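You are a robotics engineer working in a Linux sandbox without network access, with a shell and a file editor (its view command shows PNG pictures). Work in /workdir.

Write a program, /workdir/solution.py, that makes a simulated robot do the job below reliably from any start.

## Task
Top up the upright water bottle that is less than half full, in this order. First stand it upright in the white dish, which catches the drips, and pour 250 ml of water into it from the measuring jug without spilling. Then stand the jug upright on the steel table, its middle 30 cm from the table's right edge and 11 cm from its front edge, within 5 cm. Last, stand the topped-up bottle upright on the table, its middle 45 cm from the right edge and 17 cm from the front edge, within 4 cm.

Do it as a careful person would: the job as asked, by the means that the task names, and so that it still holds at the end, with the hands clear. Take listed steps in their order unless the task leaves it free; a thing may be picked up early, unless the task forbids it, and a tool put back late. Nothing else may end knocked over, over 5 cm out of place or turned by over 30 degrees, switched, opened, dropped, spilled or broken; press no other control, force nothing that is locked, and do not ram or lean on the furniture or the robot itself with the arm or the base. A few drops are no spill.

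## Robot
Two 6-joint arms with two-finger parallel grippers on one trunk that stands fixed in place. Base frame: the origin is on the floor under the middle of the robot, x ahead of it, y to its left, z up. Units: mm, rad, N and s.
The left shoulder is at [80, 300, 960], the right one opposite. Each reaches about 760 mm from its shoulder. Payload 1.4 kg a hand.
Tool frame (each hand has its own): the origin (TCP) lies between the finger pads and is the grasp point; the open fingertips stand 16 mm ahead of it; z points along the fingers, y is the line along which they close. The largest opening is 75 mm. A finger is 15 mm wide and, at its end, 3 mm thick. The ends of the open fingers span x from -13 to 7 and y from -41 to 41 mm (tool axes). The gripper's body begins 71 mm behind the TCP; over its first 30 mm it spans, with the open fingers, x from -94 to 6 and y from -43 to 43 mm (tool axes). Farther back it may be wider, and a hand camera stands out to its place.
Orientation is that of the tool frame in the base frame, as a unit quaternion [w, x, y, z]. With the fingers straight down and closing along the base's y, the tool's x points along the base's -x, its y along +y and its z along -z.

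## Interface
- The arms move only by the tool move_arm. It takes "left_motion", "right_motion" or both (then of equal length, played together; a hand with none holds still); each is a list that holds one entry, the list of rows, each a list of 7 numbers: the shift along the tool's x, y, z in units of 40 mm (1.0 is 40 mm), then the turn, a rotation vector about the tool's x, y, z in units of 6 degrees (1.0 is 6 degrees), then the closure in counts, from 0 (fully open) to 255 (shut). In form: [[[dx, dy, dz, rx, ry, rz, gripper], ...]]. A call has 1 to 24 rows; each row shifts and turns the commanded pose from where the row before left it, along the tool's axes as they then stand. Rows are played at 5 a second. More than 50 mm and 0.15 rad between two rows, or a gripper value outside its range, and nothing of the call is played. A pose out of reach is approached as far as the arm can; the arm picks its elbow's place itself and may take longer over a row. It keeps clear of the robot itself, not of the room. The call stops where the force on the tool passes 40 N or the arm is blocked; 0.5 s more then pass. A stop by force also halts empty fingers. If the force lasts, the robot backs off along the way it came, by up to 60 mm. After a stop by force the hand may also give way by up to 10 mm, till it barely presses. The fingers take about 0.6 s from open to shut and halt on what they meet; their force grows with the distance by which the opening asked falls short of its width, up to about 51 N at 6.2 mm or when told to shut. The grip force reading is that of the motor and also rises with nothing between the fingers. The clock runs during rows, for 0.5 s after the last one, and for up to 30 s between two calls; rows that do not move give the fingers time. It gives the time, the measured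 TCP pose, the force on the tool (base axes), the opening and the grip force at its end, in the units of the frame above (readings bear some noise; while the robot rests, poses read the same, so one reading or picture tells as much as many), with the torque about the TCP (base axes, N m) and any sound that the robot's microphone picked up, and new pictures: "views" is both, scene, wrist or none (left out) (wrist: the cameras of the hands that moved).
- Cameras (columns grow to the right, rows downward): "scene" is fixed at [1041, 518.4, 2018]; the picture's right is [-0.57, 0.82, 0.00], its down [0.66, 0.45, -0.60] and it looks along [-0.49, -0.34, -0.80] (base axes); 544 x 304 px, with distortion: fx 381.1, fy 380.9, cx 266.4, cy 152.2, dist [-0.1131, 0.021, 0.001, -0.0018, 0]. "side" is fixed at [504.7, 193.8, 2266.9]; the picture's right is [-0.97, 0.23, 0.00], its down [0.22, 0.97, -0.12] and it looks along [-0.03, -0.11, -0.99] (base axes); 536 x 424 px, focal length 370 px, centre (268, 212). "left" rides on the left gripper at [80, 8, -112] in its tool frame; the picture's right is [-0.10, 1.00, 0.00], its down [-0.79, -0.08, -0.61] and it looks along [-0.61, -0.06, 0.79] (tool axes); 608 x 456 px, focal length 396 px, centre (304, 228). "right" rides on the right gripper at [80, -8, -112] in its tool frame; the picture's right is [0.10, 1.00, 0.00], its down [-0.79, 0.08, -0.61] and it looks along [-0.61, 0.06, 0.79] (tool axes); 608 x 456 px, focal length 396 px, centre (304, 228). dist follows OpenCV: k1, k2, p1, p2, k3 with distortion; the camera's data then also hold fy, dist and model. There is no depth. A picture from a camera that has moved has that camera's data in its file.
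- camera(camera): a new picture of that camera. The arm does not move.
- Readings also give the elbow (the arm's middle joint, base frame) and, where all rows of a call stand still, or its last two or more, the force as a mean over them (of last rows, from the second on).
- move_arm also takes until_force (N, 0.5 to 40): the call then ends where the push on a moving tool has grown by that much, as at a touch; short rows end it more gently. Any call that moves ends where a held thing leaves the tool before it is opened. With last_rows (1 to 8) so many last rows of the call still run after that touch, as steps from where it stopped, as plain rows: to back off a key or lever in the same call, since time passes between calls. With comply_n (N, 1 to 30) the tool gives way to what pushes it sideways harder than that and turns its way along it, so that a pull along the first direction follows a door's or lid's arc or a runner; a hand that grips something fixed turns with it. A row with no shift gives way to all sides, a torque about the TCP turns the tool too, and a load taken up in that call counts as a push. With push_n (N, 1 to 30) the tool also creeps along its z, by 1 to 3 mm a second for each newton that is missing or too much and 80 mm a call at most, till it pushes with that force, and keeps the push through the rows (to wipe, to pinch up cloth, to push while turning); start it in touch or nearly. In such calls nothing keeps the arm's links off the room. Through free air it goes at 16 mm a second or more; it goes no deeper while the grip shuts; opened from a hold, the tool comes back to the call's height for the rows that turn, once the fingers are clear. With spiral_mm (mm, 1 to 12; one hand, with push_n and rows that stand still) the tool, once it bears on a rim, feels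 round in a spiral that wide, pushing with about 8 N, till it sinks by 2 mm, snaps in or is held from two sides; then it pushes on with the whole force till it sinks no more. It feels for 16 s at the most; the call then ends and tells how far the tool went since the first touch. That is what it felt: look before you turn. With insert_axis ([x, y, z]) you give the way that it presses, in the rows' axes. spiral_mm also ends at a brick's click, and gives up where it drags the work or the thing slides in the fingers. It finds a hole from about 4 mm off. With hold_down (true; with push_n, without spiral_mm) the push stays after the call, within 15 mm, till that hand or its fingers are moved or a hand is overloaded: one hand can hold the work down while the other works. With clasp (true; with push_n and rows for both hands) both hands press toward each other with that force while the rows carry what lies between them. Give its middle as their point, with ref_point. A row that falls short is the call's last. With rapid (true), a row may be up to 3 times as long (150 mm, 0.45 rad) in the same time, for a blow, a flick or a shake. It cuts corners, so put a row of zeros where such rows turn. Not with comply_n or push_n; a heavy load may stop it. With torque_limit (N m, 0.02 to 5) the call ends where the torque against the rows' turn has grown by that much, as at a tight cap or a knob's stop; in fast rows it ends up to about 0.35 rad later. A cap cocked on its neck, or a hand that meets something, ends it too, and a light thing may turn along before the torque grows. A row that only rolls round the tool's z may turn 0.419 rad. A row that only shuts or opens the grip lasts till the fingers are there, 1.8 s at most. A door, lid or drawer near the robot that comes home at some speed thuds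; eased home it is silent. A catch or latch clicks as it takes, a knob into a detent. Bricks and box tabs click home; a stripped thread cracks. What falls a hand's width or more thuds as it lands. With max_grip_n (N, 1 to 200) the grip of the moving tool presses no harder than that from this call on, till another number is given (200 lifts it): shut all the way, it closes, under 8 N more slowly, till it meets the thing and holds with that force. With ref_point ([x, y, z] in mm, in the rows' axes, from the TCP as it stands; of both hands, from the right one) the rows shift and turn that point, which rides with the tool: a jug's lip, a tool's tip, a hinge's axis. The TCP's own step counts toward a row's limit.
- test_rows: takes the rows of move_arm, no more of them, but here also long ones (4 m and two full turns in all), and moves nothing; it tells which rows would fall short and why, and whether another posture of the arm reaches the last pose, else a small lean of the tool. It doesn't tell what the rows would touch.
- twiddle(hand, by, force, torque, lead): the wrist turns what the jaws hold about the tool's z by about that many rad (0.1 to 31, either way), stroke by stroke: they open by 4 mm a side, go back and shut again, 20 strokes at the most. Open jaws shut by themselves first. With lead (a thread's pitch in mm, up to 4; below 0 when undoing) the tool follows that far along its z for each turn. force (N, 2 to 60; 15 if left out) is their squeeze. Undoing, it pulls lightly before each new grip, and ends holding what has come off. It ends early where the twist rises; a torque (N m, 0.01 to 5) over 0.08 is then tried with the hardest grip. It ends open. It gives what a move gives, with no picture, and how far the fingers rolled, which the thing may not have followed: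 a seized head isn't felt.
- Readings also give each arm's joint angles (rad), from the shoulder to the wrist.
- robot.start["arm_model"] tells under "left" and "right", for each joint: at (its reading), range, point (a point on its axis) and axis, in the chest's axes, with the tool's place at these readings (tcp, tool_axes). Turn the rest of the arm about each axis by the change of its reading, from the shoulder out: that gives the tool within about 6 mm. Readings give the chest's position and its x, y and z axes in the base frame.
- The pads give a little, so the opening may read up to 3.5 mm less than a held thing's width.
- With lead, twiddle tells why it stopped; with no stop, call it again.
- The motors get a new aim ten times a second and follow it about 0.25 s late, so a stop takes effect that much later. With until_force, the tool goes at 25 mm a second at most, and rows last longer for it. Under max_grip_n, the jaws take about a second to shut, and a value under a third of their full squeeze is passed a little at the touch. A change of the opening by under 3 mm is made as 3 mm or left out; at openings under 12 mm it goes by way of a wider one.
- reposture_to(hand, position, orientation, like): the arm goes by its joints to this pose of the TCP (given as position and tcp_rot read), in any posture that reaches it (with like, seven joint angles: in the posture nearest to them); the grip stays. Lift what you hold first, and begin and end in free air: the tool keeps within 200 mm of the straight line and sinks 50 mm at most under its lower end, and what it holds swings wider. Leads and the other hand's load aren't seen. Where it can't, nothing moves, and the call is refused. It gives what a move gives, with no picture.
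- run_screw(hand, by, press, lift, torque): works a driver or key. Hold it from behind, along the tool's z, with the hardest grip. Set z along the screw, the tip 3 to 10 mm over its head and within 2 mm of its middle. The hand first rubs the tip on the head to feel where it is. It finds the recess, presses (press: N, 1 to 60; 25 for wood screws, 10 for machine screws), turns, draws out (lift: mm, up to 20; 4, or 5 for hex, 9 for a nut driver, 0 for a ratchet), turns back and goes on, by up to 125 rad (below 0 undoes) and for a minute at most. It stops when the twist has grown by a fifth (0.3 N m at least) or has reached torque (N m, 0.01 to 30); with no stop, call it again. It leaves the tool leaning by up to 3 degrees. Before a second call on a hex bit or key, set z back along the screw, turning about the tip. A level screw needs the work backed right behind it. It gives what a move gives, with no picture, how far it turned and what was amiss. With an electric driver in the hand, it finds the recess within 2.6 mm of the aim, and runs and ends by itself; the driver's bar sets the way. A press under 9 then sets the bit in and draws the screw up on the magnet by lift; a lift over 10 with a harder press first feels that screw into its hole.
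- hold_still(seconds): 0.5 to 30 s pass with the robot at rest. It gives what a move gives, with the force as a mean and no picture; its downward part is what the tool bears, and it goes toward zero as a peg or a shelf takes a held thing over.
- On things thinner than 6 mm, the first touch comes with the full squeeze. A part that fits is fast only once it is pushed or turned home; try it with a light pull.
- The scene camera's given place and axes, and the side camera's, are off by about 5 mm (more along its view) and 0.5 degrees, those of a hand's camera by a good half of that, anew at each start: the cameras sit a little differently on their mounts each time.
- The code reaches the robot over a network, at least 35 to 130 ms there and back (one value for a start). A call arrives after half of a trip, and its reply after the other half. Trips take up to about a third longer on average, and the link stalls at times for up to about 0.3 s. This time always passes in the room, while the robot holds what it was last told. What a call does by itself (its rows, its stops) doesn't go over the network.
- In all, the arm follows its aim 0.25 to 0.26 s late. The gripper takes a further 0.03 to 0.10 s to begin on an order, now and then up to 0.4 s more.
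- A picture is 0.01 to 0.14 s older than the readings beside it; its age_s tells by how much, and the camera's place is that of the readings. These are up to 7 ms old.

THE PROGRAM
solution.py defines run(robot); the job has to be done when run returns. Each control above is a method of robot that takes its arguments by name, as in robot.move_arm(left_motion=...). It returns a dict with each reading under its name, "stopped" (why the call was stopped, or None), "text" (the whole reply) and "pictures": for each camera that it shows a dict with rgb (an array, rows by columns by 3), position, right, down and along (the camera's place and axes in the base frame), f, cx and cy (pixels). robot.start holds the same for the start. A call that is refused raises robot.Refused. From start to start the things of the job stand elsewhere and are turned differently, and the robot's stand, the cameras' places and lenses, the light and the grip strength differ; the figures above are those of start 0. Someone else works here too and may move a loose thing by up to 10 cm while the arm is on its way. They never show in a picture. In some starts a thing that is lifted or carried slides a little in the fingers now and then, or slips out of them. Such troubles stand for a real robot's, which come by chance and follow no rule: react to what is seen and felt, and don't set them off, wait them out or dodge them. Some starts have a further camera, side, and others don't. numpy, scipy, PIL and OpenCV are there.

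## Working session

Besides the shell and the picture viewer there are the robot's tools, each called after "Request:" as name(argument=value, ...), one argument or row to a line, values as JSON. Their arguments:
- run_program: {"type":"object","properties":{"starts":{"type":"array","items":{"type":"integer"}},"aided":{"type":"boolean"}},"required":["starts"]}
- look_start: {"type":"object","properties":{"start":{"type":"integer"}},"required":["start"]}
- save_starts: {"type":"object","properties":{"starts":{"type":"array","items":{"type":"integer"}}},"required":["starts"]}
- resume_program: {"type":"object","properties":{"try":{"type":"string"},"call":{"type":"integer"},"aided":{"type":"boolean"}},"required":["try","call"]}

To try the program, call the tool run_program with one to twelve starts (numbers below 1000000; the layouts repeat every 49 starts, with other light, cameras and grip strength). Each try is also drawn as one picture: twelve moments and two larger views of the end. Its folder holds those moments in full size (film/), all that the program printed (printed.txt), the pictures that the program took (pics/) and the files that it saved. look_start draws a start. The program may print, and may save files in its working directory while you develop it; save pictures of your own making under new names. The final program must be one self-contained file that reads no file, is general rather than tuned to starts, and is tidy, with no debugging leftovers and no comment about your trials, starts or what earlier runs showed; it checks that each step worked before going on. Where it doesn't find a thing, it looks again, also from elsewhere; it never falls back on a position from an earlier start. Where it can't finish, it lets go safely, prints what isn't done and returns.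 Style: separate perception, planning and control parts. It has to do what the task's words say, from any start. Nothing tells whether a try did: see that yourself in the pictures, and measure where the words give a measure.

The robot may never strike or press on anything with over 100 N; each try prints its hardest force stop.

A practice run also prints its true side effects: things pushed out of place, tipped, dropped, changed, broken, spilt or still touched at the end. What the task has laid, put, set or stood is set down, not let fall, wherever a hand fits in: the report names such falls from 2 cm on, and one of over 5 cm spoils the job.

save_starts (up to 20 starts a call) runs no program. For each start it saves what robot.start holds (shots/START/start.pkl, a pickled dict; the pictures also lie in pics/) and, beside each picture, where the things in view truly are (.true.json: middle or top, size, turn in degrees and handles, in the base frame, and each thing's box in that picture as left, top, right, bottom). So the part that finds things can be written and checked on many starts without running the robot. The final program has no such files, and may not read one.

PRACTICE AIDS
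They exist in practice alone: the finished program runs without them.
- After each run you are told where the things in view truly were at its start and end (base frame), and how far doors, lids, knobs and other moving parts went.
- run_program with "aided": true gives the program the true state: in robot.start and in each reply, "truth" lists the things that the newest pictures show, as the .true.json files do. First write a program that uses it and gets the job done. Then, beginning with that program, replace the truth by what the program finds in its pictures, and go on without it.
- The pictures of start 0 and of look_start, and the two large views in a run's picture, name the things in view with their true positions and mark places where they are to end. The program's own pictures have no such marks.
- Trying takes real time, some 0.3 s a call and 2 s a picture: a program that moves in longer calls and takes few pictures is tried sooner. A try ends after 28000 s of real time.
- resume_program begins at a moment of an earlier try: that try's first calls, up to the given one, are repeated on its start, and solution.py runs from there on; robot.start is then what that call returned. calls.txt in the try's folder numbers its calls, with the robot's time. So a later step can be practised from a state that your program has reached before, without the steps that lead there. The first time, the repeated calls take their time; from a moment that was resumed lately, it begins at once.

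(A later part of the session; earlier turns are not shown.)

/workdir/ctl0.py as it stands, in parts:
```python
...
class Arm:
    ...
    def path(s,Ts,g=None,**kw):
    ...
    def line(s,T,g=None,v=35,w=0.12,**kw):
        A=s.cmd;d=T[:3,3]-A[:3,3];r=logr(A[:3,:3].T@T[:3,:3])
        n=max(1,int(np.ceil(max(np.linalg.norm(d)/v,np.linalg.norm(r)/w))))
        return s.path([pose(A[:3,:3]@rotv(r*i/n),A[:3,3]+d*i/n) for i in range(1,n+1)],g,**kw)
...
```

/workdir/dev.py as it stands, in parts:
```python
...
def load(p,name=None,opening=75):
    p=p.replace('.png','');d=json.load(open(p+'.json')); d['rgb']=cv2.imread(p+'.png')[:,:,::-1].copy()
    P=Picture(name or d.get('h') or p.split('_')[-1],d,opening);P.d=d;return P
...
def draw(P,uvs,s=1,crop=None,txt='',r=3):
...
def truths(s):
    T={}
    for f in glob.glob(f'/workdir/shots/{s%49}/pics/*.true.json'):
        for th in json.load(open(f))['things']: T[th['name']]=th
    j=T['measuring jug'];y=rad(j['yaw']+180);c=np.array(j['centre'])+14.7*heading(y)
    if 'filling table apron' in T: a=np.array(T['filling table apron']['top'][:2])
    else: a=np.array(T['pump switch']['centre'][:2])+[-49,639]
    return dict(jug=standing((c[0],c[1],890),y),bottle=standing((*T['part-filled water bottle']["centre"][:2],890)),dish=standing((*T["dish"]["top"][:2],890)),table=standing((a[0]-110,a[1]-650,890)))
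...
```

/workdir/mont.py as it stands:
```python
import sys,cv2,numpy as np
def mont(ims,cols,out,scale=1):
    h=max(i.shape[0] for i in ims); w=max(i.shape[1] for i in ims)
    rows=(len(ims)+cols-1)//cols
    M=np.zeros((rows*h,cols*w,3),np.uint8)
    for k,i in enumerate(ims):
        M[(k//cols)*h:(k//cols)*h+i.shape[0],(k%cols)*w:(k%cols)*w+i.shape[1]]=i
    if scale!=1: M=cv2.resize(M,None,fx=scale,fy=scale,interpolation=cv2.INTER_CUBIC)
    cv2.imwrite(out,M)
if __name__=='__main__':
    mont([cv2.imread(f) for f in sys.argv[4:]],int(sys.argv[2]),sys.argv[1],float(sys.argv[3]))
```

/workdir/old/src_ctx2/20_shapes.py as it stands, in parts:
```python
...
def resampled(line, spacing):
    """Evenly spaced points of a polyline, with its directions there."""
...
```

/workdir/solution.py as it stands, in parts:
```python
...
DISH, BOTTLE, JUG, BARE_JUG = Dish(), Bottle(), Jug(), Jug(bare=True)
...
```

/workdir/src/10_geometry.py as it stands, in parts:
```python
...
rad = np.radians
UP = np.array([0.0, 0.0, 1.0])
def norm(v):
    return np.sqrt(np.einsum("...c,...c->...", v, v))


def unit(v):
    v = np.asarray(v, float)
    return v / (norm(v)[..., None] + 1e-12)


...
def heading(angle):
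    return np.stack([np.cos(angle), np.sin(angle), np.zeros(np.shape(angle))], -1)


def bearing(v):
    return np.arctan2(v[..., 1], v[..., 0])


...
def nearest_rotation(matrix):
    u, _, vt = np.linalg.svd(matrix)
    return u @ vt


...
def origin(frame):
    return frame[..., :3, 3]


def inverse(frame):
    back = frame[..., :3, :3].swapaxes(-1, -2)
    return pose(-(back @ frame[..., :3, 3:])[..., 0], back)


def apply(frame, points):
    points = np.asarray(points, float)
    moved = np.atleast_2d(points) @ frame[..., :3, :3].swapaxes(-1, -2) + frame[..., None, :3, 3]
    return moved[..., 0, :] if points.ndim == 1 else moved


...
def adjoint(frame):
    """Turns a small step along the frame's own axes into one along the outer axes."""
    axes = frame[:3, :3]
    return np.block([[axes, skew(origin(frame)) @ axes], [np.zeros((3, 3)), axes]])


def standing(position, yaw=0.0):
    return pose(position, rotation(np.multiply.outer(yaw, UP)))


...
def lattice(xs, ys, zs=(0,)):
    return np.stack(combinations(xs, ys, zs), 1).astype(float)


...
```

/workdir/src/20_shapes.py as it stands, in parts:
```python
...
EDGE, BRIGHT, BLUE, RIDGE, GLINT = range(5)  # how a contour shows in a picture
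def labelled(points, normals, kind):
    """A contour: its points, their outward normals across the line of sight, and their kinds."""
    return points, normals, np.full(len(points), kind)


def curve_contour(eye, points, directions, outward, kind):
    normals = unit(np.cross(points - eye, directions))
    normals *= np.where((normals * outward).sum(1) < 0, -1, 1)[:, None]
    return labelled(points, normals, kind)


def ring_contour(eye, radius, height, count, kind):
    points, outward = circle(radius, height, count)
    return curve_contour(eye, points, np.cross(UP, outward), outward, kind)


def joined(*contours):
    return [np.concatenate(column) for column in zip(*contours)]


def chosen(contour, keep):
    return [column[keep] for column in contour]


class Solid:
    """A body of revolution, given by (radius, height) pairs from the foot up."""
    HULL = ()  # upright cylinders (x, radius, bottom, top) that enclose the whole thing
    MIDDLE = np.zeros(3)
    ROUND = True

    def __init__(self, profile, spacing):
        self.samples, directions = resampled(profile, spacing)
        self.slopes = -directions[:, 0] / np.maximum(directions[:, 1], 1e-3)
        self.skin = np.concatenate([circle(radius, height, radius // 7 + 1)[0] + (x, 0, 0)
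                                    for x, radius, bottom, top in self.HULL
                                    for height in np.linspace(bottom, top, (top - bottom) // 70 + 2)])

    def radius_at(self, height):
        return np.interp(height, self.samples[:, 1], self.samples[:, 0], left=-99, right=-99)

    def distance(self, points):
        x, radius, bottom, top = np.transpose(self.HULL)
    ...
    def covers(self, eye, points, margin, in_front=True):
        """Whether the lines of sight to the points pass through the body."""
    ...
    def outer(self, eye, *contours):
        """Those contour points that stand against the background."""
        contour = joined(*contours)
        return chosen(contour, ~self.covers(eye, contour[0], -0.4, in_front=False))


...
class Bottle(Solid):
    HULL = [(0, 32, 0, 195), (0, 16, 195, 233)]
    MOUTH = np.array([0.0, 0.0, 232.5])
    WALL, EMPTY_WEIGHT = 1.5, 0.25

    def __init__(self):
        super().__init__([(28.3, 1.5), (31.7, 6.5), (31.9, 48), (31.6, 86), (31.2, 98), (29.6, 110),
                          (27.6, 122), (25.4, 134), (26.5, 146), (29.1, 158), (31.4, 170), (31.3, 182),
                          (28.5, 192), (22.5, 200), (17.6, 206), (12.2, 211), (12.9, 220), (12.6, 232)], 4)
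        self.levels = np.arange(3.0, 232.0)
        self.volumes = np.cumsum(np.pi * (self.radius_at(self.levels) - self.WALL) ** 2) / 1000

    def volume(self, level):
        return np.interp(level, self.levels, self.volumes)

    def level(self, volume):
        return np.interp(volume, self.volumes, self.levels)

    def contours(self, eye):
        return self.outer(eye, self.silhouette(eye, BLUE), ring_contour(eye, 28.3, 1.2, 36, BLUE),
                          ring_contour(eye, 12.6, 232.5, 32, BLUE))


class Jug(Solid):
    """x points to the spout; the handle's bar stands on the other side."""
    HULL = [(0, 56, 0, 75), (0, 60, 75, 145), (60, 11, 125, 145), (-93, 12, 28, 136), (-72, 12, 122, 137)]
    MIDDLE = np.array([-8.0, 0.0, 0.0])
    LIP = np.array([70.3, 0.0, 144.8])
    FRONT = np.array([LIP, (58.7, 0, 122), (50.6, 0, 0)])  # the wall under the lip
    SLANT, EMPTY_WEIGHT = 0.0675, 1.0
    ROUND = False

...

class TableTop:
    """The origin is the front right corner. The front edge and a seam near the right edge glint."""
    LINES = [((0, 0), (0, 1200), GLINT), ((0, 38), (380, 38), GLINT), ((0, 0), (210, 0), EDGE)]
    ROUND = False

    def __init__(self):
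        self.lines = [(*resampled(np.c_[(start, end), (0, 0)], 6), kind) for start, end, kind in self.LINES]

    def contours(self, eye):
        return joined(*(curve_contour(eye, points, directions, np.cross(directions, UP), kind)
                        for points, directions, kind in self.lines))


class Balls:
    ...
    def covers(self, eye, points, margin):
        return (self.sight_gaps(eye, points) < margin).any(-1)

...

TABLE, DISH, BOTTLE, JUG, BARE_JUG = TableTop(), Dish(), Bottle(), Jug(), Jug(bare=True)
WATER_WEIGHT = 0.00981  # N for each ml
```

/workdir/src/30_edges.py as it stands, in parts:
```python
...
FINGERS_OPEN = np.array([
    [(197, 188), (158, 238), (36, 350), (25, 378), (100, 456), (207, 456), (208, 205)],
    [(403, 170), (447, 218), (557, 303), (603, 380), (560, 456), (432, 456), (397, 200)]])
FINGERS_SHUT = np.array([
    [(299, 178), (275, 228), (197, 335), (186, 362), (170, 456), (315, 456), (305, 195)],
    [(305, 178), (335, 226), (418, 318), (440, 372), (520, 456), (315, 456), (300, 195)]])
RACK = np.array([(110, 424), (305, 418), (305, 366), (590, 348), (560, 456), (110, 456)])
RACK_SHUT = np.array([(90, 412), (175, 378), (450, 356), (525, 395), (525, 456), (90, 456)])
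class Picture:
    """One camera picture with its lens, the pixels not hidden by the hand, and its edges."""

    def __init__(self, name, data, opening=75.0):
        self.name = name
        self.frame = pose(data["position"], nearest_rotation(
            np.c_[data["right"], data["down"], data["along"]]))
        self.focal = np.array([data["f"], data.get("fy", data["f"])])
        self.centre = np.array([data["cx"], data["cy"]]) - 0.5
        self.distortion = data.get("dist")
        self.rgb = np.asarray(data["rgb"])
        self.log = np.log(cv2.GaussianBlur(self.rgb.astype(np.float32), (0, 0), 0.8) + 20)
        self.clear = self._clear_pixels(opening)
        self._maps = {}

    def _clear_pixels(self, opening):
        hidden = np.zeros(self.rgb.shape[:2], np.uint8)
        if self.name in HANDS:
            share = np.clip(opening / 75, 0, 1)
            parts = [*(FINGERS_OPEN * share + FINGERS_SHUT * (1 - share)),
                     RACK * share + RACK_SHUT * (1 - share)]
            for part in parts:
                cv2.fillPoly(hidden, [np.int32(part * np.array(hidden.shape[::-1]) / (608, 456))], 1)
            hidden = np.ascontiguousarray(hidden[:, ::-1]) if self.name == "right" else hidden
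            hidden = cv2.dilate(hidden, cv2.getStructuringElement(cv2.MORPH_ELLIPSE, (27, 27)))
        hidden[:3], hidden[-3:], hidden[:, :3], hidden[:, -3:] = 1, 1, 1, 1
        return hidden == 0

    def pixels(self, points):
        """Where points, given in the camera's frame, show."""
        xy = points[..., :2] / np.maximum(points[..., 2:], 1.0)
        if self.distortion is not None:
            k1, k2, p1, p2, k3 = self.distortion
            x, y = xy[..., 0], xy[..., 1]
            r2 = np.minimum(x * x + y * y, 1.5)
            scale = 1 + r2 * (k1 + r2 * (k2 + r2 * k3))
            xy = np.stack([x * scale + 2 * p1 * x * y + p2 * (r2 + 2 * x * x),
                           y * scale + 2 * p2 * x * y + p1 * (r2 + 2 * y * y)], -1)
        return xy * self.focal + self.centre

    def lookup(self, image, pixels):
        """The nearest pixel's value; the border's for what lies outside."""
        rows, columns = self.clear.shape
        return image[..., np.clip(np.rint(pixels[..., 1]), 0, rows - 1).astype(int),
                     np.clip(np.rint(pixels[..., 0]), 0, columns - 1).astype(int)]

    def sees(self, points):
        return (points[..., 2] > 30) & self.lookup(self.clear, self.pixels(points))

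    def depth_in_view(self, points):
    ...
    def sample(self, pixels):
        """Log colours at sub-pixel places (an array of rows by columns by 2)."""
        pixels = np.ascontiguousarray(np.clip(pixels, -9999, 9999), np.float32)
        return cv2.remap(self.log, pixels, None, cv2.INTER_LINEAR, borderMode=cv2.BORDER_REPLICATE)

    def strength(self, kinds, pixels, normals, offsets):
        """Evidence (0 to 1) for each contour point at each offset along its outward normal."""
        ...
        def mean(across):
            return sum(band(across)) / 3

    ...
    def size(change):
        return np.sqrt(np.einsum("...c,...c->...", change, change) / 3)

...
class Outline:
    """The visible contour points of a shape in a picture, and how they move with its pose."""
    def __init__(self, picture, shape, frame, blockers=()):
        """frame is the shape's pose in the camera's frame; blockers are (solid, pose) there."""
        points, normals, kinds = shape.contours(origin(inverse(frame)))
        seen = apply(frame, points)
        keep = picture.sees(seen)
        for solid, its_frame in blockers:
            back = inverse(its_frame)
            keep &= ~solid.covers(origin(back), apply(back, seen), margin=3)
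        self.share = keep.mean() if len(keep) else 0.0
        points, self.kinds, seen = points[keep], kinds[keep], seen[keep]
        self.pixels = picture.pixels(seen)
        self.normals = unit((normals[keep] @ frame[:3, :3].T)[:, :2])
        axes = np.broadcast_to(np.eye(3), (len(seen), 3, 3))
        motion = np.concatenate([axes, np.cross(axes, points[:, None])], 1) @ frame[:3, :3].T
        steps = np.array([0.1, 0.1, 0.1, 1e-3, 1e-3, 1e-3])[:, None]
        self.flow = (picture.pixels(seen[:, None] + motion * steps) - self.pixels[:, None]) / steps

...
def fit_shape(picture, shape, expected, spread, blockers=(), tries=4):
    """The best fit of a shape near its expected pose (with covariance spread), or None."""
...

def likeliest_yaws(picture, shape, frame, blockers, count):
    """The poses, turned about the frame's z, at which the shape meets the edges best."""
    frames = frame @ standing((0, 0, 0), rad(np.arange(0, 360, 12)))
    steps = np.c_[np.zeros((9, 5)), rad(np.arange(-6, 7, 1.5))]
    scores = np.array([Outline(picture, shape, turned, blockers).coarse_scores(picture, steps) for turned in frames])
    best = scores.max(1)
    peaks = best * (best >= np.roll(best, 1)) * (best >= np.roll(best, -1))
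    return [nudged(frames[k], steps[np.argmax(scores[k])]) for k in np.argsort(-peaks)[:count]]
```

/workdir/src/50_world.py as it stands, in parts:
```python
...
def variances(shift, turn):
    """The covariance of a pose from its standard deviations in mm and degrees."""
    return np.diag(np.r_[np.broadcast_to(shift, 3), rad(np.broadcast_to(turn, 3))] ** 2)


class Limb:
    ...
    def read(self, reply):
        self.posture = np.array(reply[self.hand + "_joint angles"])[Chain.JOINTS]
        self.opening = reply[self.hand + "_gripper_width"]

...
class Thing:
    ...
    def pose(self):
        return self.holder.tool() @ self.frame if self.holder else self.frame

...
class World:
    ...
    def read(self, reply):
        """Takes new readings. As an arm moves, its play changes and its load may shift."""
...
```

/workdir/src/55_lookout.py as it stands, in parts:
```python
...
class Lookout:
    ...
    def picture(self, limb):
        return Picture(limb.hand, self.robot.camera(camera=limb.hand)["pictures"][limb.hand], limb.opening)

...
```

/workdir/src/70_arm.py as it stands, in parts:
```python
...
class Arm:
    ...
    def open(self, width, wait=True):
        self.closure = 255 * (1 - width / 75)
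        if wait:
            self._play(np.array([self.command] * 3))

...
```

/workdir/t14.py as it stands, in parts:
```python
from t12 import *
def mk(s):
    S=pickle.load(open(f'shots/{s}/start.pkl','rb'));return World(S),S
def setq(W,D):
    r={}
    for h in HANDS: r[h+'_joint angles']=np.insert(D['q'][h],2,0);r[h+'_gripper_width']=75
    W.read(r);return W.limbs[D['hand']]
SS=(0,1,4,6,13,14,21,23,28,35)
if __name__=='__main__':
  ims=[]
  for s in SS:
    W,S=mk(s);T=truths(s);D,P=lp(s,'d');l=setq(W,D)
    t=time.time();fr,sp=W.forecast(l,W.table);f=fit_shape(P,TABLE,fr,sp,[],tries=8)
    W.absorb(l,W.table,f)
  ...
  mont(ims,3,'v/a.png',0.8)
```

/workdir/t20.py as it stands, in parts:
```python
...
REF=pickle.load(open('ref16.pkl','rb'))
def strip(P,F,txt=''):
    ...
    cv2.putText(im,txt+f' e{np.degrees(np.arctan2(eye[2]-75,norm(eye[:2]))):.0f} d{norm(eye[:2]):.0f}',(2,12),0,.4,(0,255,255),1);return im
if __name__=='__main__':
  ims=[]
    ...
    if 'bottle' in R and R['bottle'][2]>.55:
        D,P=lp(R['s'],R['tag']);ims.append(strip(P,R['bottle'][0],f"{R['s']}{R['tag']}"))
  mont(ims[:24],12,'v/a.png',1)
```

View /workdir/v/a.png

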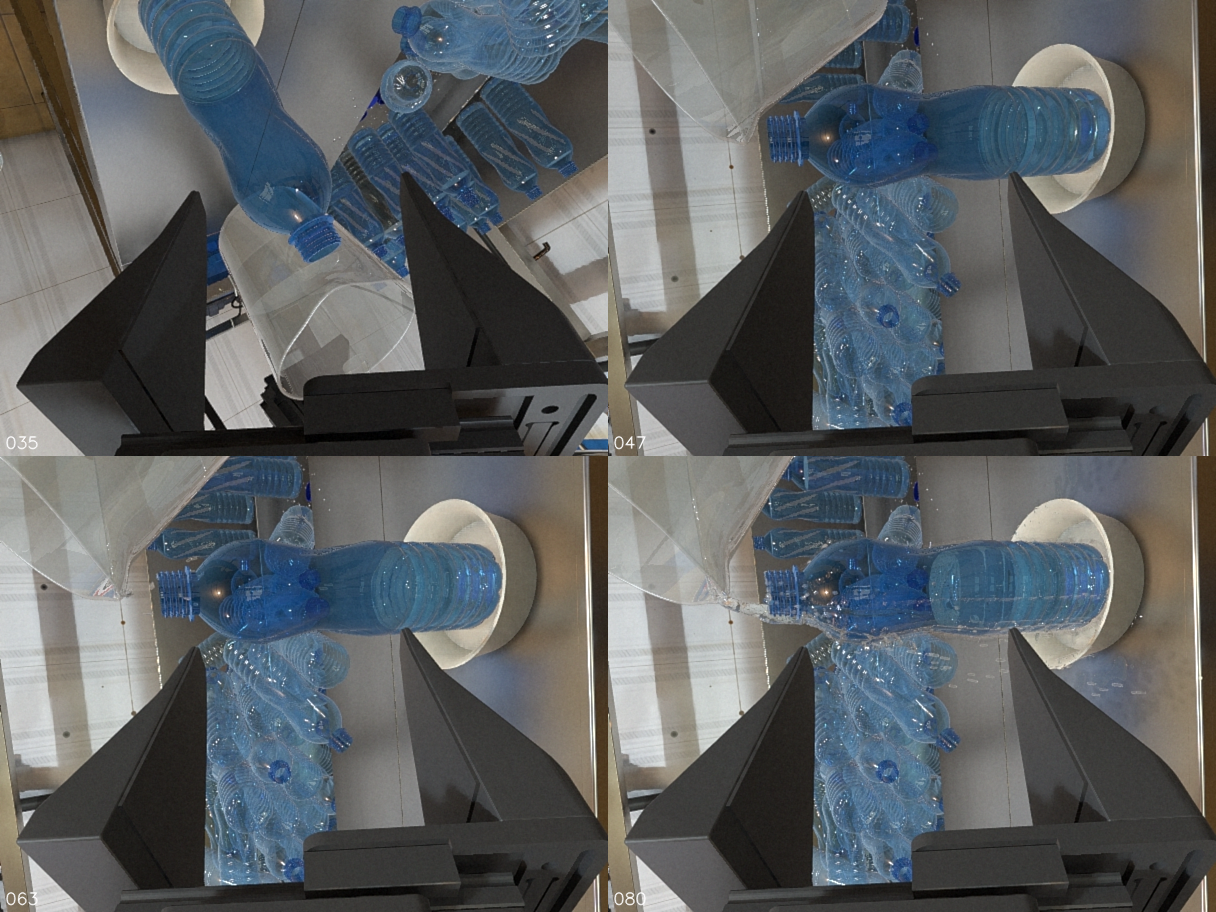

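```bash
cd /workdir; cat > t22.py <<'E'
from t20 import *
import matplotlib;matplotlib.use('Agg');import matplotlib.pyplot as plt
LV=np.arange(10,216,1.)
def arcs(P,F,far=True):
    eye=origin(inverse(F));a=bearing(eye);r=BOTTLE.radius_at(LV)-1.5
    sign=np.where((eye[2]>LV)==far,np.pi,0)
    ang=a+sign[:,None]+rad(np.arange(-50,51,5))
    pts=heading(ang)*r[:,None,None]+LV[:,None,None]*UP
    c=apply(F,pts.reshape(-1,3)).reshape(pts.shape)
    return P.sample(P.pixels(c)),P.sees(c)
def stepf(v,k):
    c=np.cumsum(np.r_[v[:1].repeat(k,0),v,v[-1:].repeat(k+1,0)],0);n=len(v)
    return (2*c[k:k+n]-c[:n]-c[2*k:2*k+n])/k
if __name__=='__main__':
  fig,ax=plt.subplots(6,4,figsize=(18,13));ax=ax.ravel();k=0
  for R in REF:
    if 'bottle' in R and R['bottle'][2]>.55 and k<24:
        D,P=lp(R['s'],R['tag']);c,m=arcs(P,R['bottle'][0]);c2,_=arcs(P,R['bottle'][0],False)
        for ch,col in enumerate('rgb'): ax[k].plot(LV,np.median(stepf(c[...,ch],5),1),col)
        ax[k].plot(LV,-np.median(stepf(c2[...,1],5),1),'k:')
        ax[k].set_title(f"{R['s']}{R['tag']}");ax[k].axvline(75,c='y');ax[k].set_ylim(-.2,.3);k+=1
  plt.tight_layout();plt.savefig('v/a.png',dpi=90)
E
timeout 550 python3 t22.py
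```

```text
Traceback (most recent call last):
  File "/workdir/t22.py", line 2, in <module>
    import matplotlib;matplotlib.use('Agg');import matplotlib.pyplot as plt
    ^^^^^^^^^^^^^^^^^
ModuleNotFoundError: No module named 'matplotlib'
```

```bash
cd /workdir; cat >> dev.py <<'E'
def plot(x,ys,lo,hi,txt='',marks=(),size=(400,190),cols=((0,0,255),(0,160,0),(255,0,0),(0,0,0),(200,0,200))):
    im=np.full((size[1],size[0],3),255,np.uint8);X=lambda v:(np.asarray(v)-x[0])/(x[-1]-x[0])*(size[0]-1);Y=lambda v:(hi-np.clip(v,lo,hi))/(hi-lo)*(size[1]-1)
    cv2.line(im,(0,int(Y(0))),(size[0],int(Y(0))),(180,180,180))
    for m in marks: cv2.line(im,(int(X(m)),0),(int(X(m)),size[1]),(0,200,220))
    for y,c in zip(ys,cols): cv2.polylines(im,[np.int32(np.c_[X(x),Y(y)])],False,c,1,cv2.LINE_AA)
    cv2.rectangle(im,(0,0),(size[0]-1,size[1]-1),(0,0,0));cv2.putText(im,txt,(5,15),0,.45,(0,0,0),1,cv2.LINE_AA);return im
E
python3 - <<'E'
s=open('/workdir/t22.py').read()
s=s.replace("import matplotlib;matplotlib.use('Agg');import matplotlib.pyplot as plt\n","")
s=s[:s.index("if __name__")]+'''if __name__=='__main__':
  ims=[]
  for R in REF:
    if 'bottle' in R and R['bottle'][2]>.55:
        D,P=lp(R['s'],R['tag']);c,m=arcs(P,R['bottle'][0]);c2,_=arcs(P,R['bottle'][0],False)
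        ims.append(plot(LV,[np.median(stepf(c[...,ch],5),1) for ch in range(3)]+[-np.median(stepf(c2[...,1],5),1)],-.2,.3,f"{R['s']}{R['tag']}",[75]))
  mont(ims[:24],4,'v/a.png')
'''
open('/workdir/t22.py','w').write(s)
E
timeout 550 python3 t22.py
```

```text
(no output)
```

View /workdir/v/a.png

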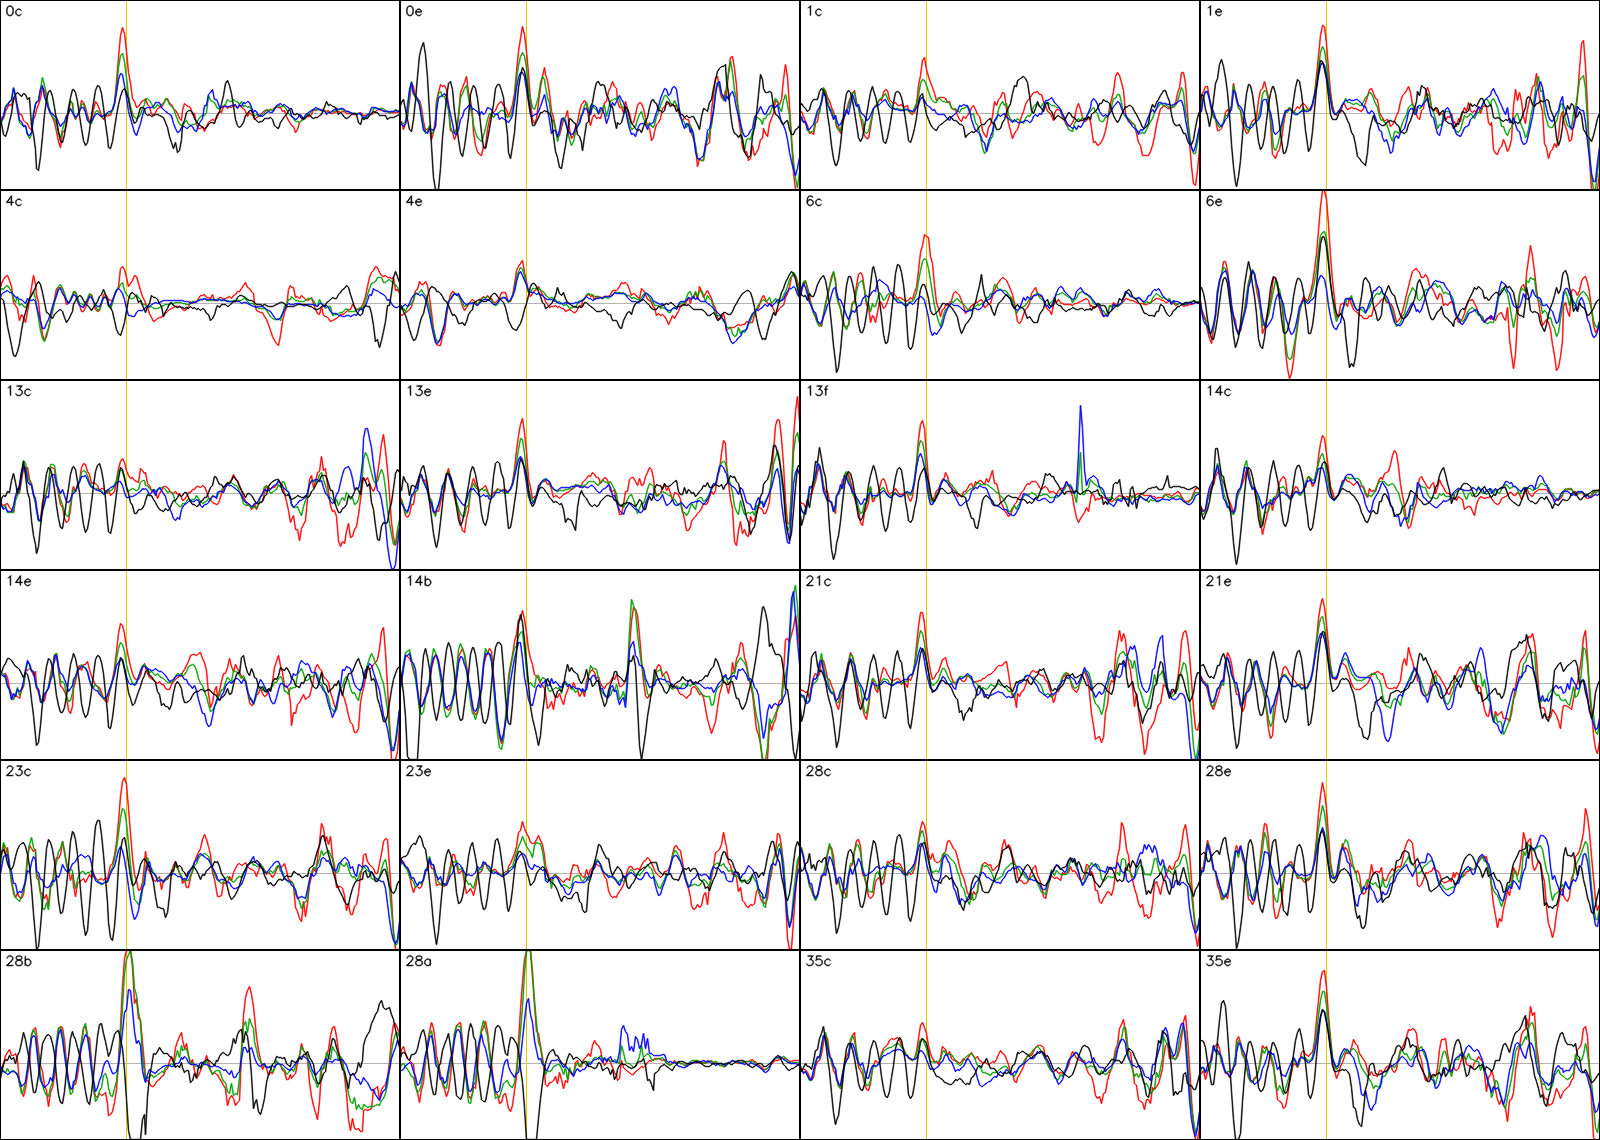

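```bash
cd /workdir; cat > t23.py <<'E'
from t22 import *
fs=sorted(glob.glob('runs/015_start14/pics/*_left.png'))[1:]
P0=load(fs[0],'left')
F=inverse(P0.frame)@pose((561,-17,894));f=fit_shape(P0,BOTTLE,F,variances(12,2.5),[],tries=8);print(f.score,f.share)
c0,m=arcs(P0,f.frame);ims=[];st=[]
for p in fs:
    P=load(p,'left');c,m=arcs(P,f.frame);d=c-c0
    ims.append(plot(LV,[np.median(d[...,ch],1) for ch in range(3)]+[np.median(stepf(c[...,0]+c[...,1],5),1)/2,np.median(stepf(d[...,0]+d[...,1],5),1)/2],-.2,.4,p[-12:-9],[50,75,100,125,150]));st.append(strip(P,f.frame))
mont(ims,4,'v/a.png');mont(st,12,'v/b.png');a,b=cv2.imread('v/a.png'),cv2.imread('v/b.png');mont([a,b],1,'v/a.png')
E
timeout 550 python3 t23.py
```

```text
0.30586343845882097 0.9419354838709677
```

View /workdir/v/a.png

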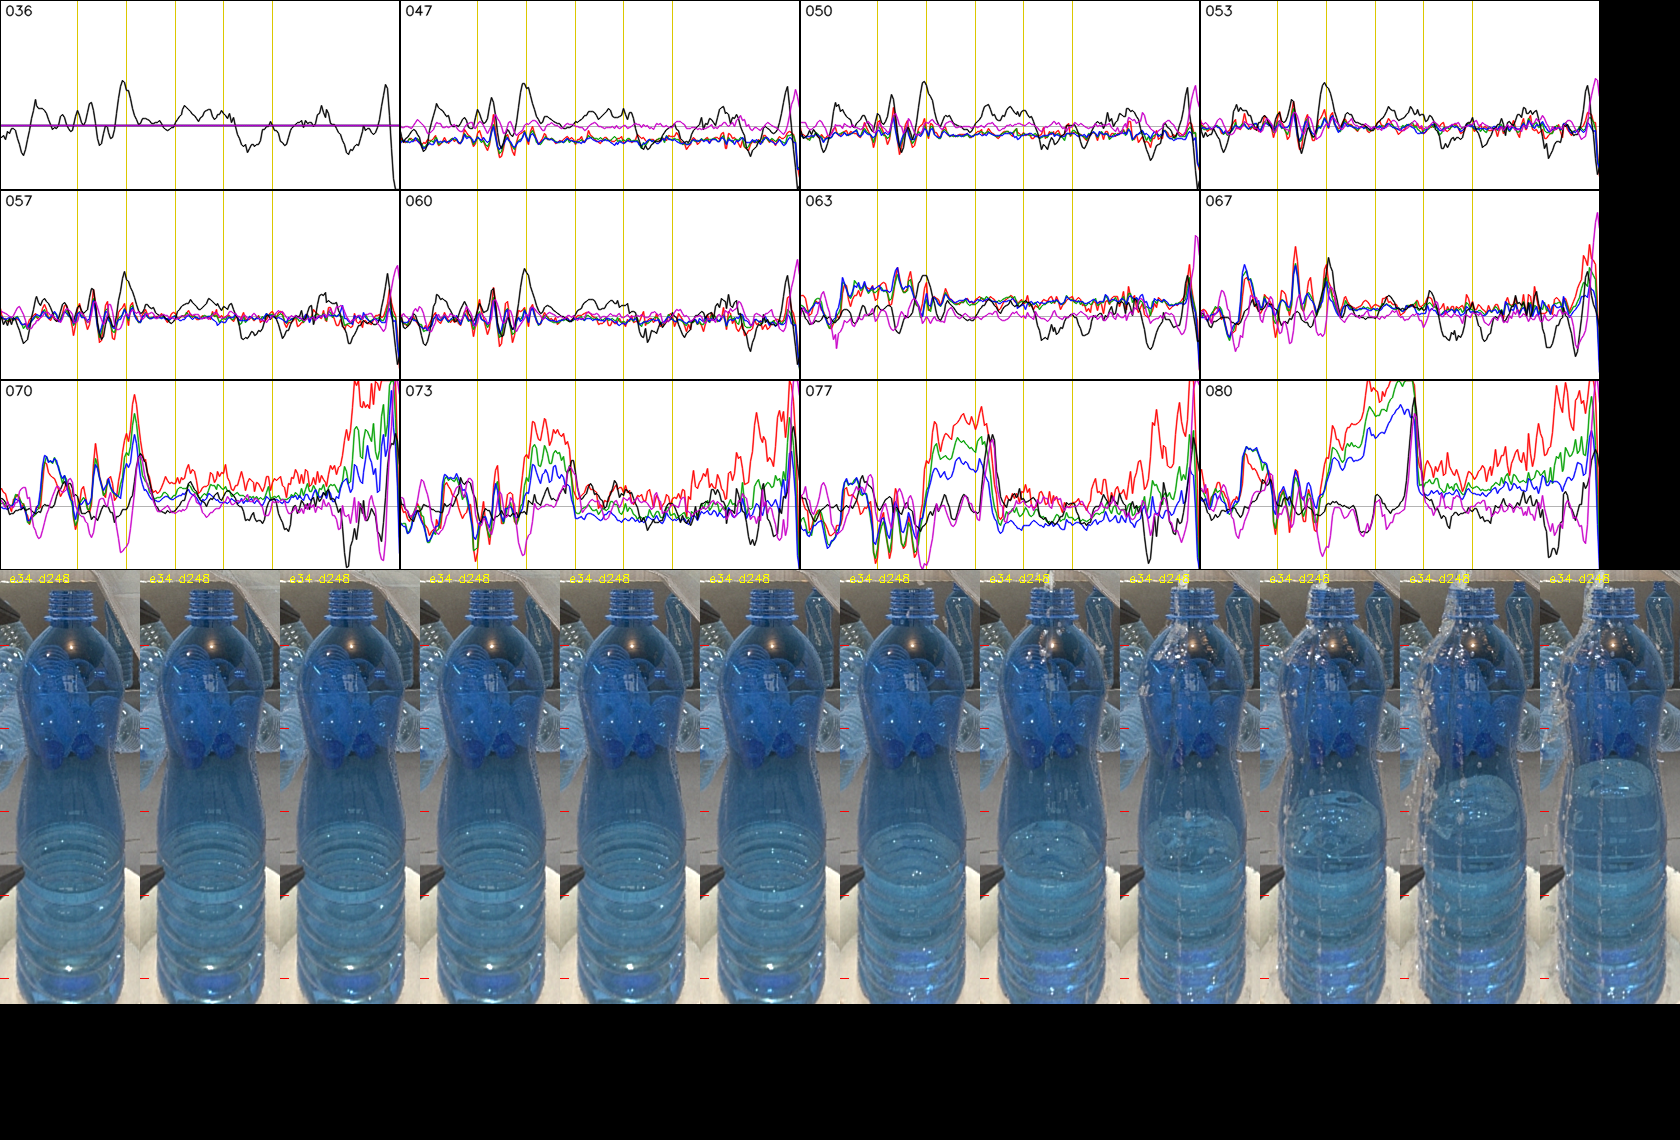

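```bash
cd /workdir
ls runs/006_start14/pics runs/005_start14/pics runs/004_start3/pics | tr '\n' ' '; python3 - <<'E'
from dev import *
fs=sorted(glob.glob('runs/006_start14/pics/*.png'));ims=[]
for f in fs:
    if 'left' in f or 'right' in f: ims.append(draw(load(f),[],txt=os.path.basename(f)))
print(len(ims));mont(ims,5,'v/a.png',.55)
E
```

```text
runs/004_start3/pics: 000_left.json 000_left.png 000_right.json 000_right.png 000_scene.json 000_scene.png 000_side.json 000_side.png 003_left.json 003_left.png 007_right.json 007_right.png 008_right.json 008_right.png 009_right.json 009_right.png 011_right.json 011_right.png 012_right.json 012_right.png 014_right.json 014_right.png 015_left.json 015_left.png 016_left.json 016_left.png 018_left.json 018_left.png 019_left.json 019_left.png  runs/005_start14/pics: 000_left.json 000_left.png 000_right.json 000_right.png 000_scene.json 000_scene.png 000_side.json 000_side.png 003_left.json 003_left.png 005_left.json 005_left.png 006_left.json 006_left.png 007_left.json 007_left.png 007_scene.json 007_scene.png 008_left.json 008_left.png 009_left.json 009_left.png 010_left.json 010_left.png 011_left.json 011_left.png 013_left.json 013_left.png 014_left.json 014_left.png 015_left.json 015_left.png 016_right.json 016_right.png 018_right.json 018_right.png 019_right.json 019_right.png 020_right.json 020_right.png 021_right.json 021_right.png 021_scene.json 021_scene.png 022_right.json 022_right.png 022_scene.json 022_scene.png 023_right.json 023_right.png  runs/006_start14/pics: 000_left.json 000_left.png 000_right.json 000_right.png 000_scene.json 000_scene.png 000_side.json 000_side.png 016_left.json 016_left.png 023_right.json 023_right.png 024_right.json 024_right.png 026_right.json 026_right.png 032_right.json 032_right.png 032_scene.json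 032_scene.png 033_left.json 033_left.png 8
```

```bash
cd /workdir; python3 - <<'E'
from dev import *
fs=['005_start14/pics/%s'%n for n in '005_left 006_left 007_left 008_left 018_right 019_right 020_right 021_right'.split()]+['006_start14/pics/033_left']
mont([draw(load('runs/'+f),[],txt=f) for f in fs],3,'v/a.png',.8)
E
```

```text
(no output)
```

View /workdir/v/a.png

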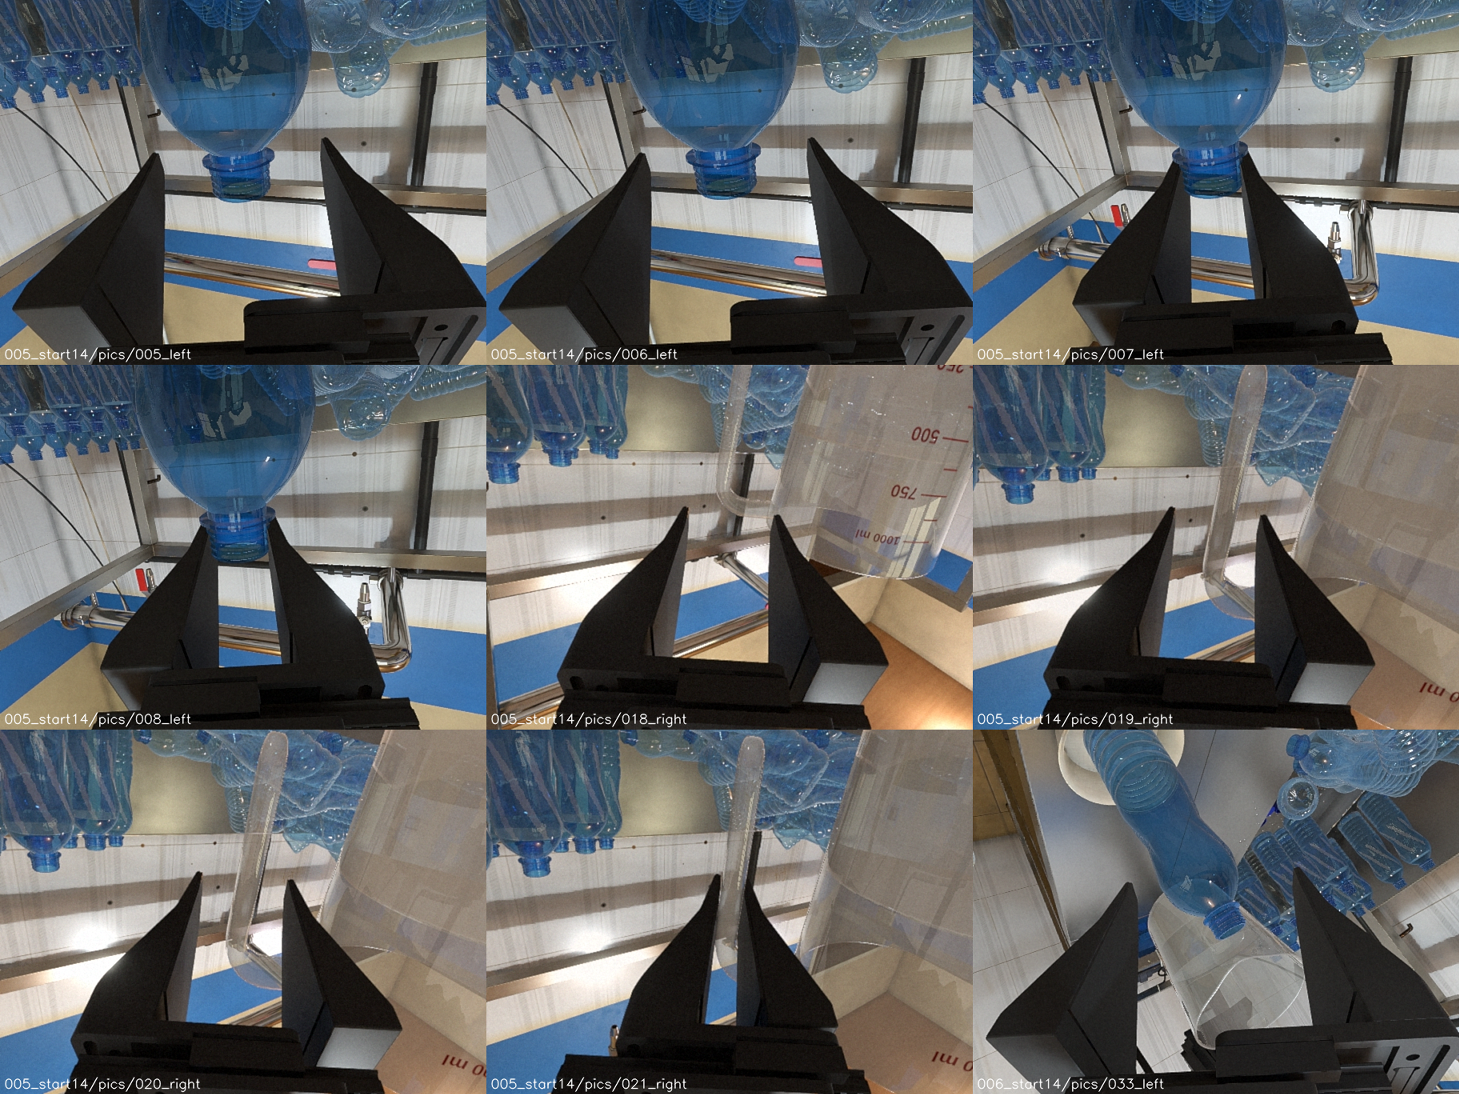

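```bash
cd /workdir; python3 - <<'E'
def sub(p,a,b,n=1):
    s=open(p).read();assert a in s,(p,a);open(p,'w').write(s.replace(a,b,n))
# shapes
p='src/20_shapes.py'
sub(p,'''    MIDDLE = np.zeros(3)
    ROUND = True

    def __init__(self, profile, spacing):
        self.samples, directions = resampled(profile, spacing)
        self.slopes = -directions[:, 0] / np.maximum(directions[:, 1], 1e-3)
''','''    BLUENESS = (-0.6, 0.35)  # the range of log(blue / red) in its middle
    ROUND = True

    def __init__(self, profile, spacing):
        self.samples, directions = resampled(profile, spacing)
        self.slopes = -directions[:, 0] / np.maximum(directions[:, 1], 1e-3)
        self.axis = np.outer(np.linspace(0.1, 0.85, 12) * profile[-1][1], UP)
''')
sub(p,'''    MOUTH = np.array([0.0, 0.0, 232.5])
''','''    BLUENESS = (0.05, 3)
    MOUTH = np.array([0.0, 0.0, 232.5])
''')
s=open(p).read();a=s.index('class Jug(Solid):');b=s.index('class TableTop:')
s=s[:a]+'''class BareJug(Solid):
    """The jug without its spout and handle, for as long as their direction is unknown."""
    HULL = [(0, 105, 0, 145)]
    HEIGHT, SLANT, SPOUT = 144.8, 0.0675, 0.0

    def __init__(self):
        super().__init__([(50.6, 1.7), (59.9, 139.3)], 7)
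        angles = np.linspace(-np.pi, np.pi, 361)
        spout = self.SPOUT * np.exp(-np.abs(angles / 0.3) ** 1.93)
        rim = heading(angles) * (58.6 + spout)[:, None] + UP * self.HEIGHT
        self.rim, self.front_rim = resampled(rim, 4.5), resampled(rim[160:201], 4.5)
        heights = np.r_[8:112:7, 112:143:3][:, None]
        radii = 50.5 + self.SLANT * heights + spout * np.clip((heights - 122) / 22.8, 0, 1) ** 1.2
        self.wall = heading(angles) * radii[..., None] + UP * heights[..., None]
        self.wall_normals = unit(np.cross(np.gradient(self.wall, axis=1), np.gradient(self.wall, axis=0)))

    def contours(self, eye):
        points, directions = self.rim
        rim = curve_contour(eye, points, directions, points * (1, 1, 0), RIDGE)
        facing = (self.wall_normals * (self.wall - eye)).sum(-1)
        grazed = np.nonzero(facing[:, 1:] * facing[:, :-1] < 0)
        return joined(rim, self.outer(eye, labelled(self.wall[grazed], self.wall_normals[grazed], EDGE),
                                      ring_contour(eye, 50.6, 1.7, 48, EDGE)))


class Jug(BareJug):
    """x points to the spout; the handle's bar stands on the other side."""
    HULL = [(0, 56, 0, 75), (0, 60, 75, 145), (60, 11, 125, 145), (-93, 12, 28, 136), (-72, 12, 122, 137)]
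    SPOUT, EMPTY_WEIGHT, ROUND = 11.6, 1.0, False
    MIDDLE = np.array([-8.0, 0.0, 0.0])
    LIP = np.array([70.3, 0.0, BareJug.HEIGHT])
    FRONT = np.array([LIP, (58.7, 0, 122), (50.6, 0, 0)])  # the wall under the lip

    def __init__(self):
        super().__init__()
        self.bar = resampled([(-60, 0, 129.6), (-84.5, 0, 131), (-93, 0, 127.4), (-96.4, 0, 119), (-93, 0, 32)], 5)
        self.tilts = rad(np.arange(0, 96, 2))
        self.capacities = np.array([self._capacity(tilt) for tilt in self.tilts])

    def _capacity(self, tilt):
        x, z, _ = lattice(np.arange(-59, 60, 2), np.arange(5, 145, 2)).T
        widths = 2 * np.sqrt(np.maximum((47.4 + self.SLANT * z) ** 2 - x ** 2, 0))
        depths = (self.LIP[2] - z) * np.cos(tilt) - (self.LIP[0] - x) * np.sin(tilt)
        return (widths * np.clip(depths / 2 + 0.5, 0, 1)).sum() * 4 / 1000

    def capacity(self, tilt):
        """How much it holds at this tilt."""
        return np.interp(tilt, self.tilts, self.capacities)

    def brimming_tilt(self, volume):
        return np.interp(-volume, -self.capacities, self.tilts)

    def bar_sides(self, eye):
        """The bar's middle line, the direction across it as seen, and the way to its contour."""
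        points, directions = self.bar
        across = unit(np.cross(points - eye, directions))
        axes = np.array([5.6, 11.3, 5.6])
        return points, across, axes ** 2 * across / norm(axes * across)[..., None]

    def contours(self, eye):
        points, across, reach = self.bar_sides(eye)
        bar = joined(labelled(points + reach, across, EDGE), labelled(points - reach, -across, EDGE))
        return joined(super().contours(eye), chosen(bar, ~self.covers(eye, bar[0], 1)))


'''+s[b:]
s=s.replace("Jug(), Jug(bare=True)","Jug(), BareJug()")
open(p,'w').write(s)

p='src/30_edges.py'
sub(p,'''    def __init__(self, name, data, opening=75.0):
        self.name = name
        self.frame = pose(data["position"], nearest_rotation(
            np.c_[data["right"], data["down"], data["along"]]))
        self.focal = np.array([data["f"], data.get("fy", data["f"])])
        self.centre = np.array([data["cx"], data["cy"]]) - 0.5
        self.distortion = data.get("dist")
        self.rgb = np.asarray(data["rgb"])
''','''    def __init__(self, name, data, opening=75.0, scale=1.0):
        self.name = name
        self.frame = pose(data["position"], nearest_rotation(np.c_[data["right"], data["down"], data["along"]]))
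        self.focal = np.array([data["f"], data.get("fy", data["f"])]) * scale
        self.centre = np.array([data["cx"], data["cy"]]) * scale - 0.5
        self.distortion = data.get("dist")
        self.rgb = cv2.resize(np.asarray(data["rgb"], np.uint8), None, fx=scale, fy=scale, interpolation=cv2.INTER_AREA)
''')
s=open(p).read();a=s.index('    def _clear_pixels');b=s.index('    def pixels(self')
s=s[:a]+'''    def _clear_pixels(self, opening):
        hidden = np.zeros((456, 608), np.uint8)
        share = np.clip(opening / 75, 0, 1)
        for part in [*(FINGERS_OPEN * share + FINGERS_SHUT * (1 - share)), RACK * share + RACK_SHUT * (1 - share)]:
            cv2.fillPoly(hidden, [np.int32(part)], 1)
        hidden = cv2.flip(hidden, 1) if self.name == "right" else hidden
        hidden = cv2.dilate(hidden, cv2.getStructuringElement(cv2.MORPH_ELLIPSE, (27, 27)))
        hidden = cv2.resize(hidden, self.rgb.shape[1::-1], interpolation=cv2.INTER_NEAREST)
        hidden[:3], hidden[-3:], hidden[:, :3], hidden[:, -3:] = 1, 1, 1, 1
        return hidden == 0

'''+s[b:]
open(p,'w').write(s)
sub(p,'''    def sees(self, points):
        return (points[..., 2] > 30) & self.lookup(self.clear, self.pixels(points))
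''','''    def sees(self, points, blockers=()):
        """Which points show. blockers are (solid, pose in the camera's frame) pairs."""
        seen = (points[..., 2] > 30) & self.lookup(self.clear, self.pixels(points))
        for solid, frame in blockers:
            back = inverse(frame)
            seen &= ~solid.covers(origin(back), apply(back, points.reshape(-1, 3)), margin=3).reshape(seen.shape)
        return seen
''')
sub(p,'''        """frame is the shape's pose in the camera's frame; blockers are (solid, pose) there."""
''','''        """frame is the shape's pose in the camera's frame."""
''')
sub(p,'''        keep = picture.sees(seen)
        for solid, its_frame in blockers:
            back = inverse(its_frame)
            keep &= ~solid.covers(origin(back), apply(back, seen), margin=3)
''','''        keep = picture.sees(seen, blockers)
''')
s=open(p).read();a=s.index('def likeliest_yaws')
s=s[:a]+'''def tinted_share(picture, shape, frame, blockers):
    """How much of a shape's middle shows in the right colour."""
    points = apply(frame, shape.axis)
    colours = picture.sample(picture.pixels(points)[None])[0]
    blueness = colours[:, 2] - colours[:, 0]
    wrong = (blueness < shape.BLUENESS[0]) | (blueness > shape.BLUENESS[1])
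    return 1 - np.mean(wrong & picture.sees(points, blockers))


YAWS = rad(np.arange(0, 360, 3))


def yaw_votes(picture, frame, blockers):
    """For the jug turned by each of YAWS about the frame's z: the evidence that its handle shows as a
    pale band, and that its rim bulges to the spout."""
    frames = frame @ standing((0, 0, 0), YAWS)
    eyes = origin(inverse(frames))[:, None]
    points, _, reach = JUG.bar_sides(eyes)
    middles = picture.pixels(apply(frames, points))
    halves = picture.pixels(apply(frames, points + reach)) - middles
    inside = sum(picture.sample(middles + side * (halves - unit(halves))) for side in (-1, 0, 1)) / 3
    outside = np.maximum(*(picture.sample(middles + side * (halves + 2.5 * unit(halves))) for side in (-1, 1)))
    seen = picture.sees(apply(frames, points), [*blockers, (JUG, frame)])
    votes = (np.clip((inside - outside)[..., 0] / 0.1, -1, 1) * seen).mean(1)
    for shape, weight in ((JUG, 0.7), (BARE_JUG, -0.7)):
        points, directions = shape.front_rim
        normals = unit((np.cross(points - eyes, directions) @ frames[:, :3, :3].swapaxes(1, 2))[..., :2]).reshape(-1, 2)
        points = apply(frames, points).reshape(-1, 3)
        ridges = picture.strength(np.full(len(points), RIDGE), picture.pixels(points), normals, np.arange(-1.0, 2))
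        votes += weight * (ridges.max(1) * picture.sees(points, blockers)).reshape(len(YAWS), -1).mean(1)
    return votes


'''
open(p,'w').write(s)
E
cat > t24.py <<'E'
from dev import *
T=truths(14);ims=[]
for f,th,w in (('005_left','bottle',75),('006_left','bottle',75),('007_left','bottle',24),('018_right','jug',42),('019_right','jug',42),('020_right','jug',42),('021_right','jug',10)):
    p='runs/005_start14/pics/'+f;d=load(p).d;sh=dict(bottle=BOTTLE,jug=JUG)[th];out=f
    for sc in (1,.5):
        P=Picture(f[4:],d,w,sc);F=inverse(P.frame)@T[th];A=adjoint(inverse(F))
        t=time.time();r=fit_shape(P,sh,F,A@variances(12,3)@A.T+variances(1,.5),[],tries=8)
        out+=f' | {r.score:.2f}/{r.share:.2f} s{r.surprise:.1f} {apply(r.frame,(0,0,224) if th=="bottle" else (-94,0,93)).round(1)} {time.time()-t:.2f}s'
    ims.append(draw(P,[Outline(P,sh,r.frame).pixels],s=2,txt=f));print(out)
mont(ims,4,'v/a.png',.7)
E
timeout 200 python3 t24.py
```

```text
005_left | 0.26/0.41 s0.3 [ -1.4  -4.5 139.8] 0.25s | 0.40/0.41 s0.9 [ -1.3  -4.5 143.6] 0.12s
006_left | 0.26/0.39 s0.4 [ -1.9  -6.  135.2] 0.27s | 0.40/0.40 s0.8 [ -1.9  -6.  139.3] 0.10s
007_left | 0.27/0.22 s0.8 [ -2.7  -6.2 136.9] 0.21s | 0.37/0.21 s0.7 [ -1.2  -6.5 137.9] 0.10s
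018_right | 0.21/0.64 s1.0 [  0.7 -66.3 207.9] 0.43s | 0.22/0.63 s0.9 [  0.8 -63.9 206.8] 0.25s
019_right | 0.28/0.35 s1.5 [  4.5 -10.7 145.7] 0.23s | 0.25/0.35 s1.3 [  3.9  -9.  144.8] 0.14s
020_right | 0.27/0.35 s1.8 [  2.9  -5.2 149.9] 0.27s | 0.34/0.35 s1.3 [  2.9  -4.9 145.6] 0.15s
021_right | 0.25/0.28 s0.7 [  1.4  -5.4 136.7] 0.18s | 0.21/0.28 s0.7 [  1.3  -5.6 136.5] 0.12s
```

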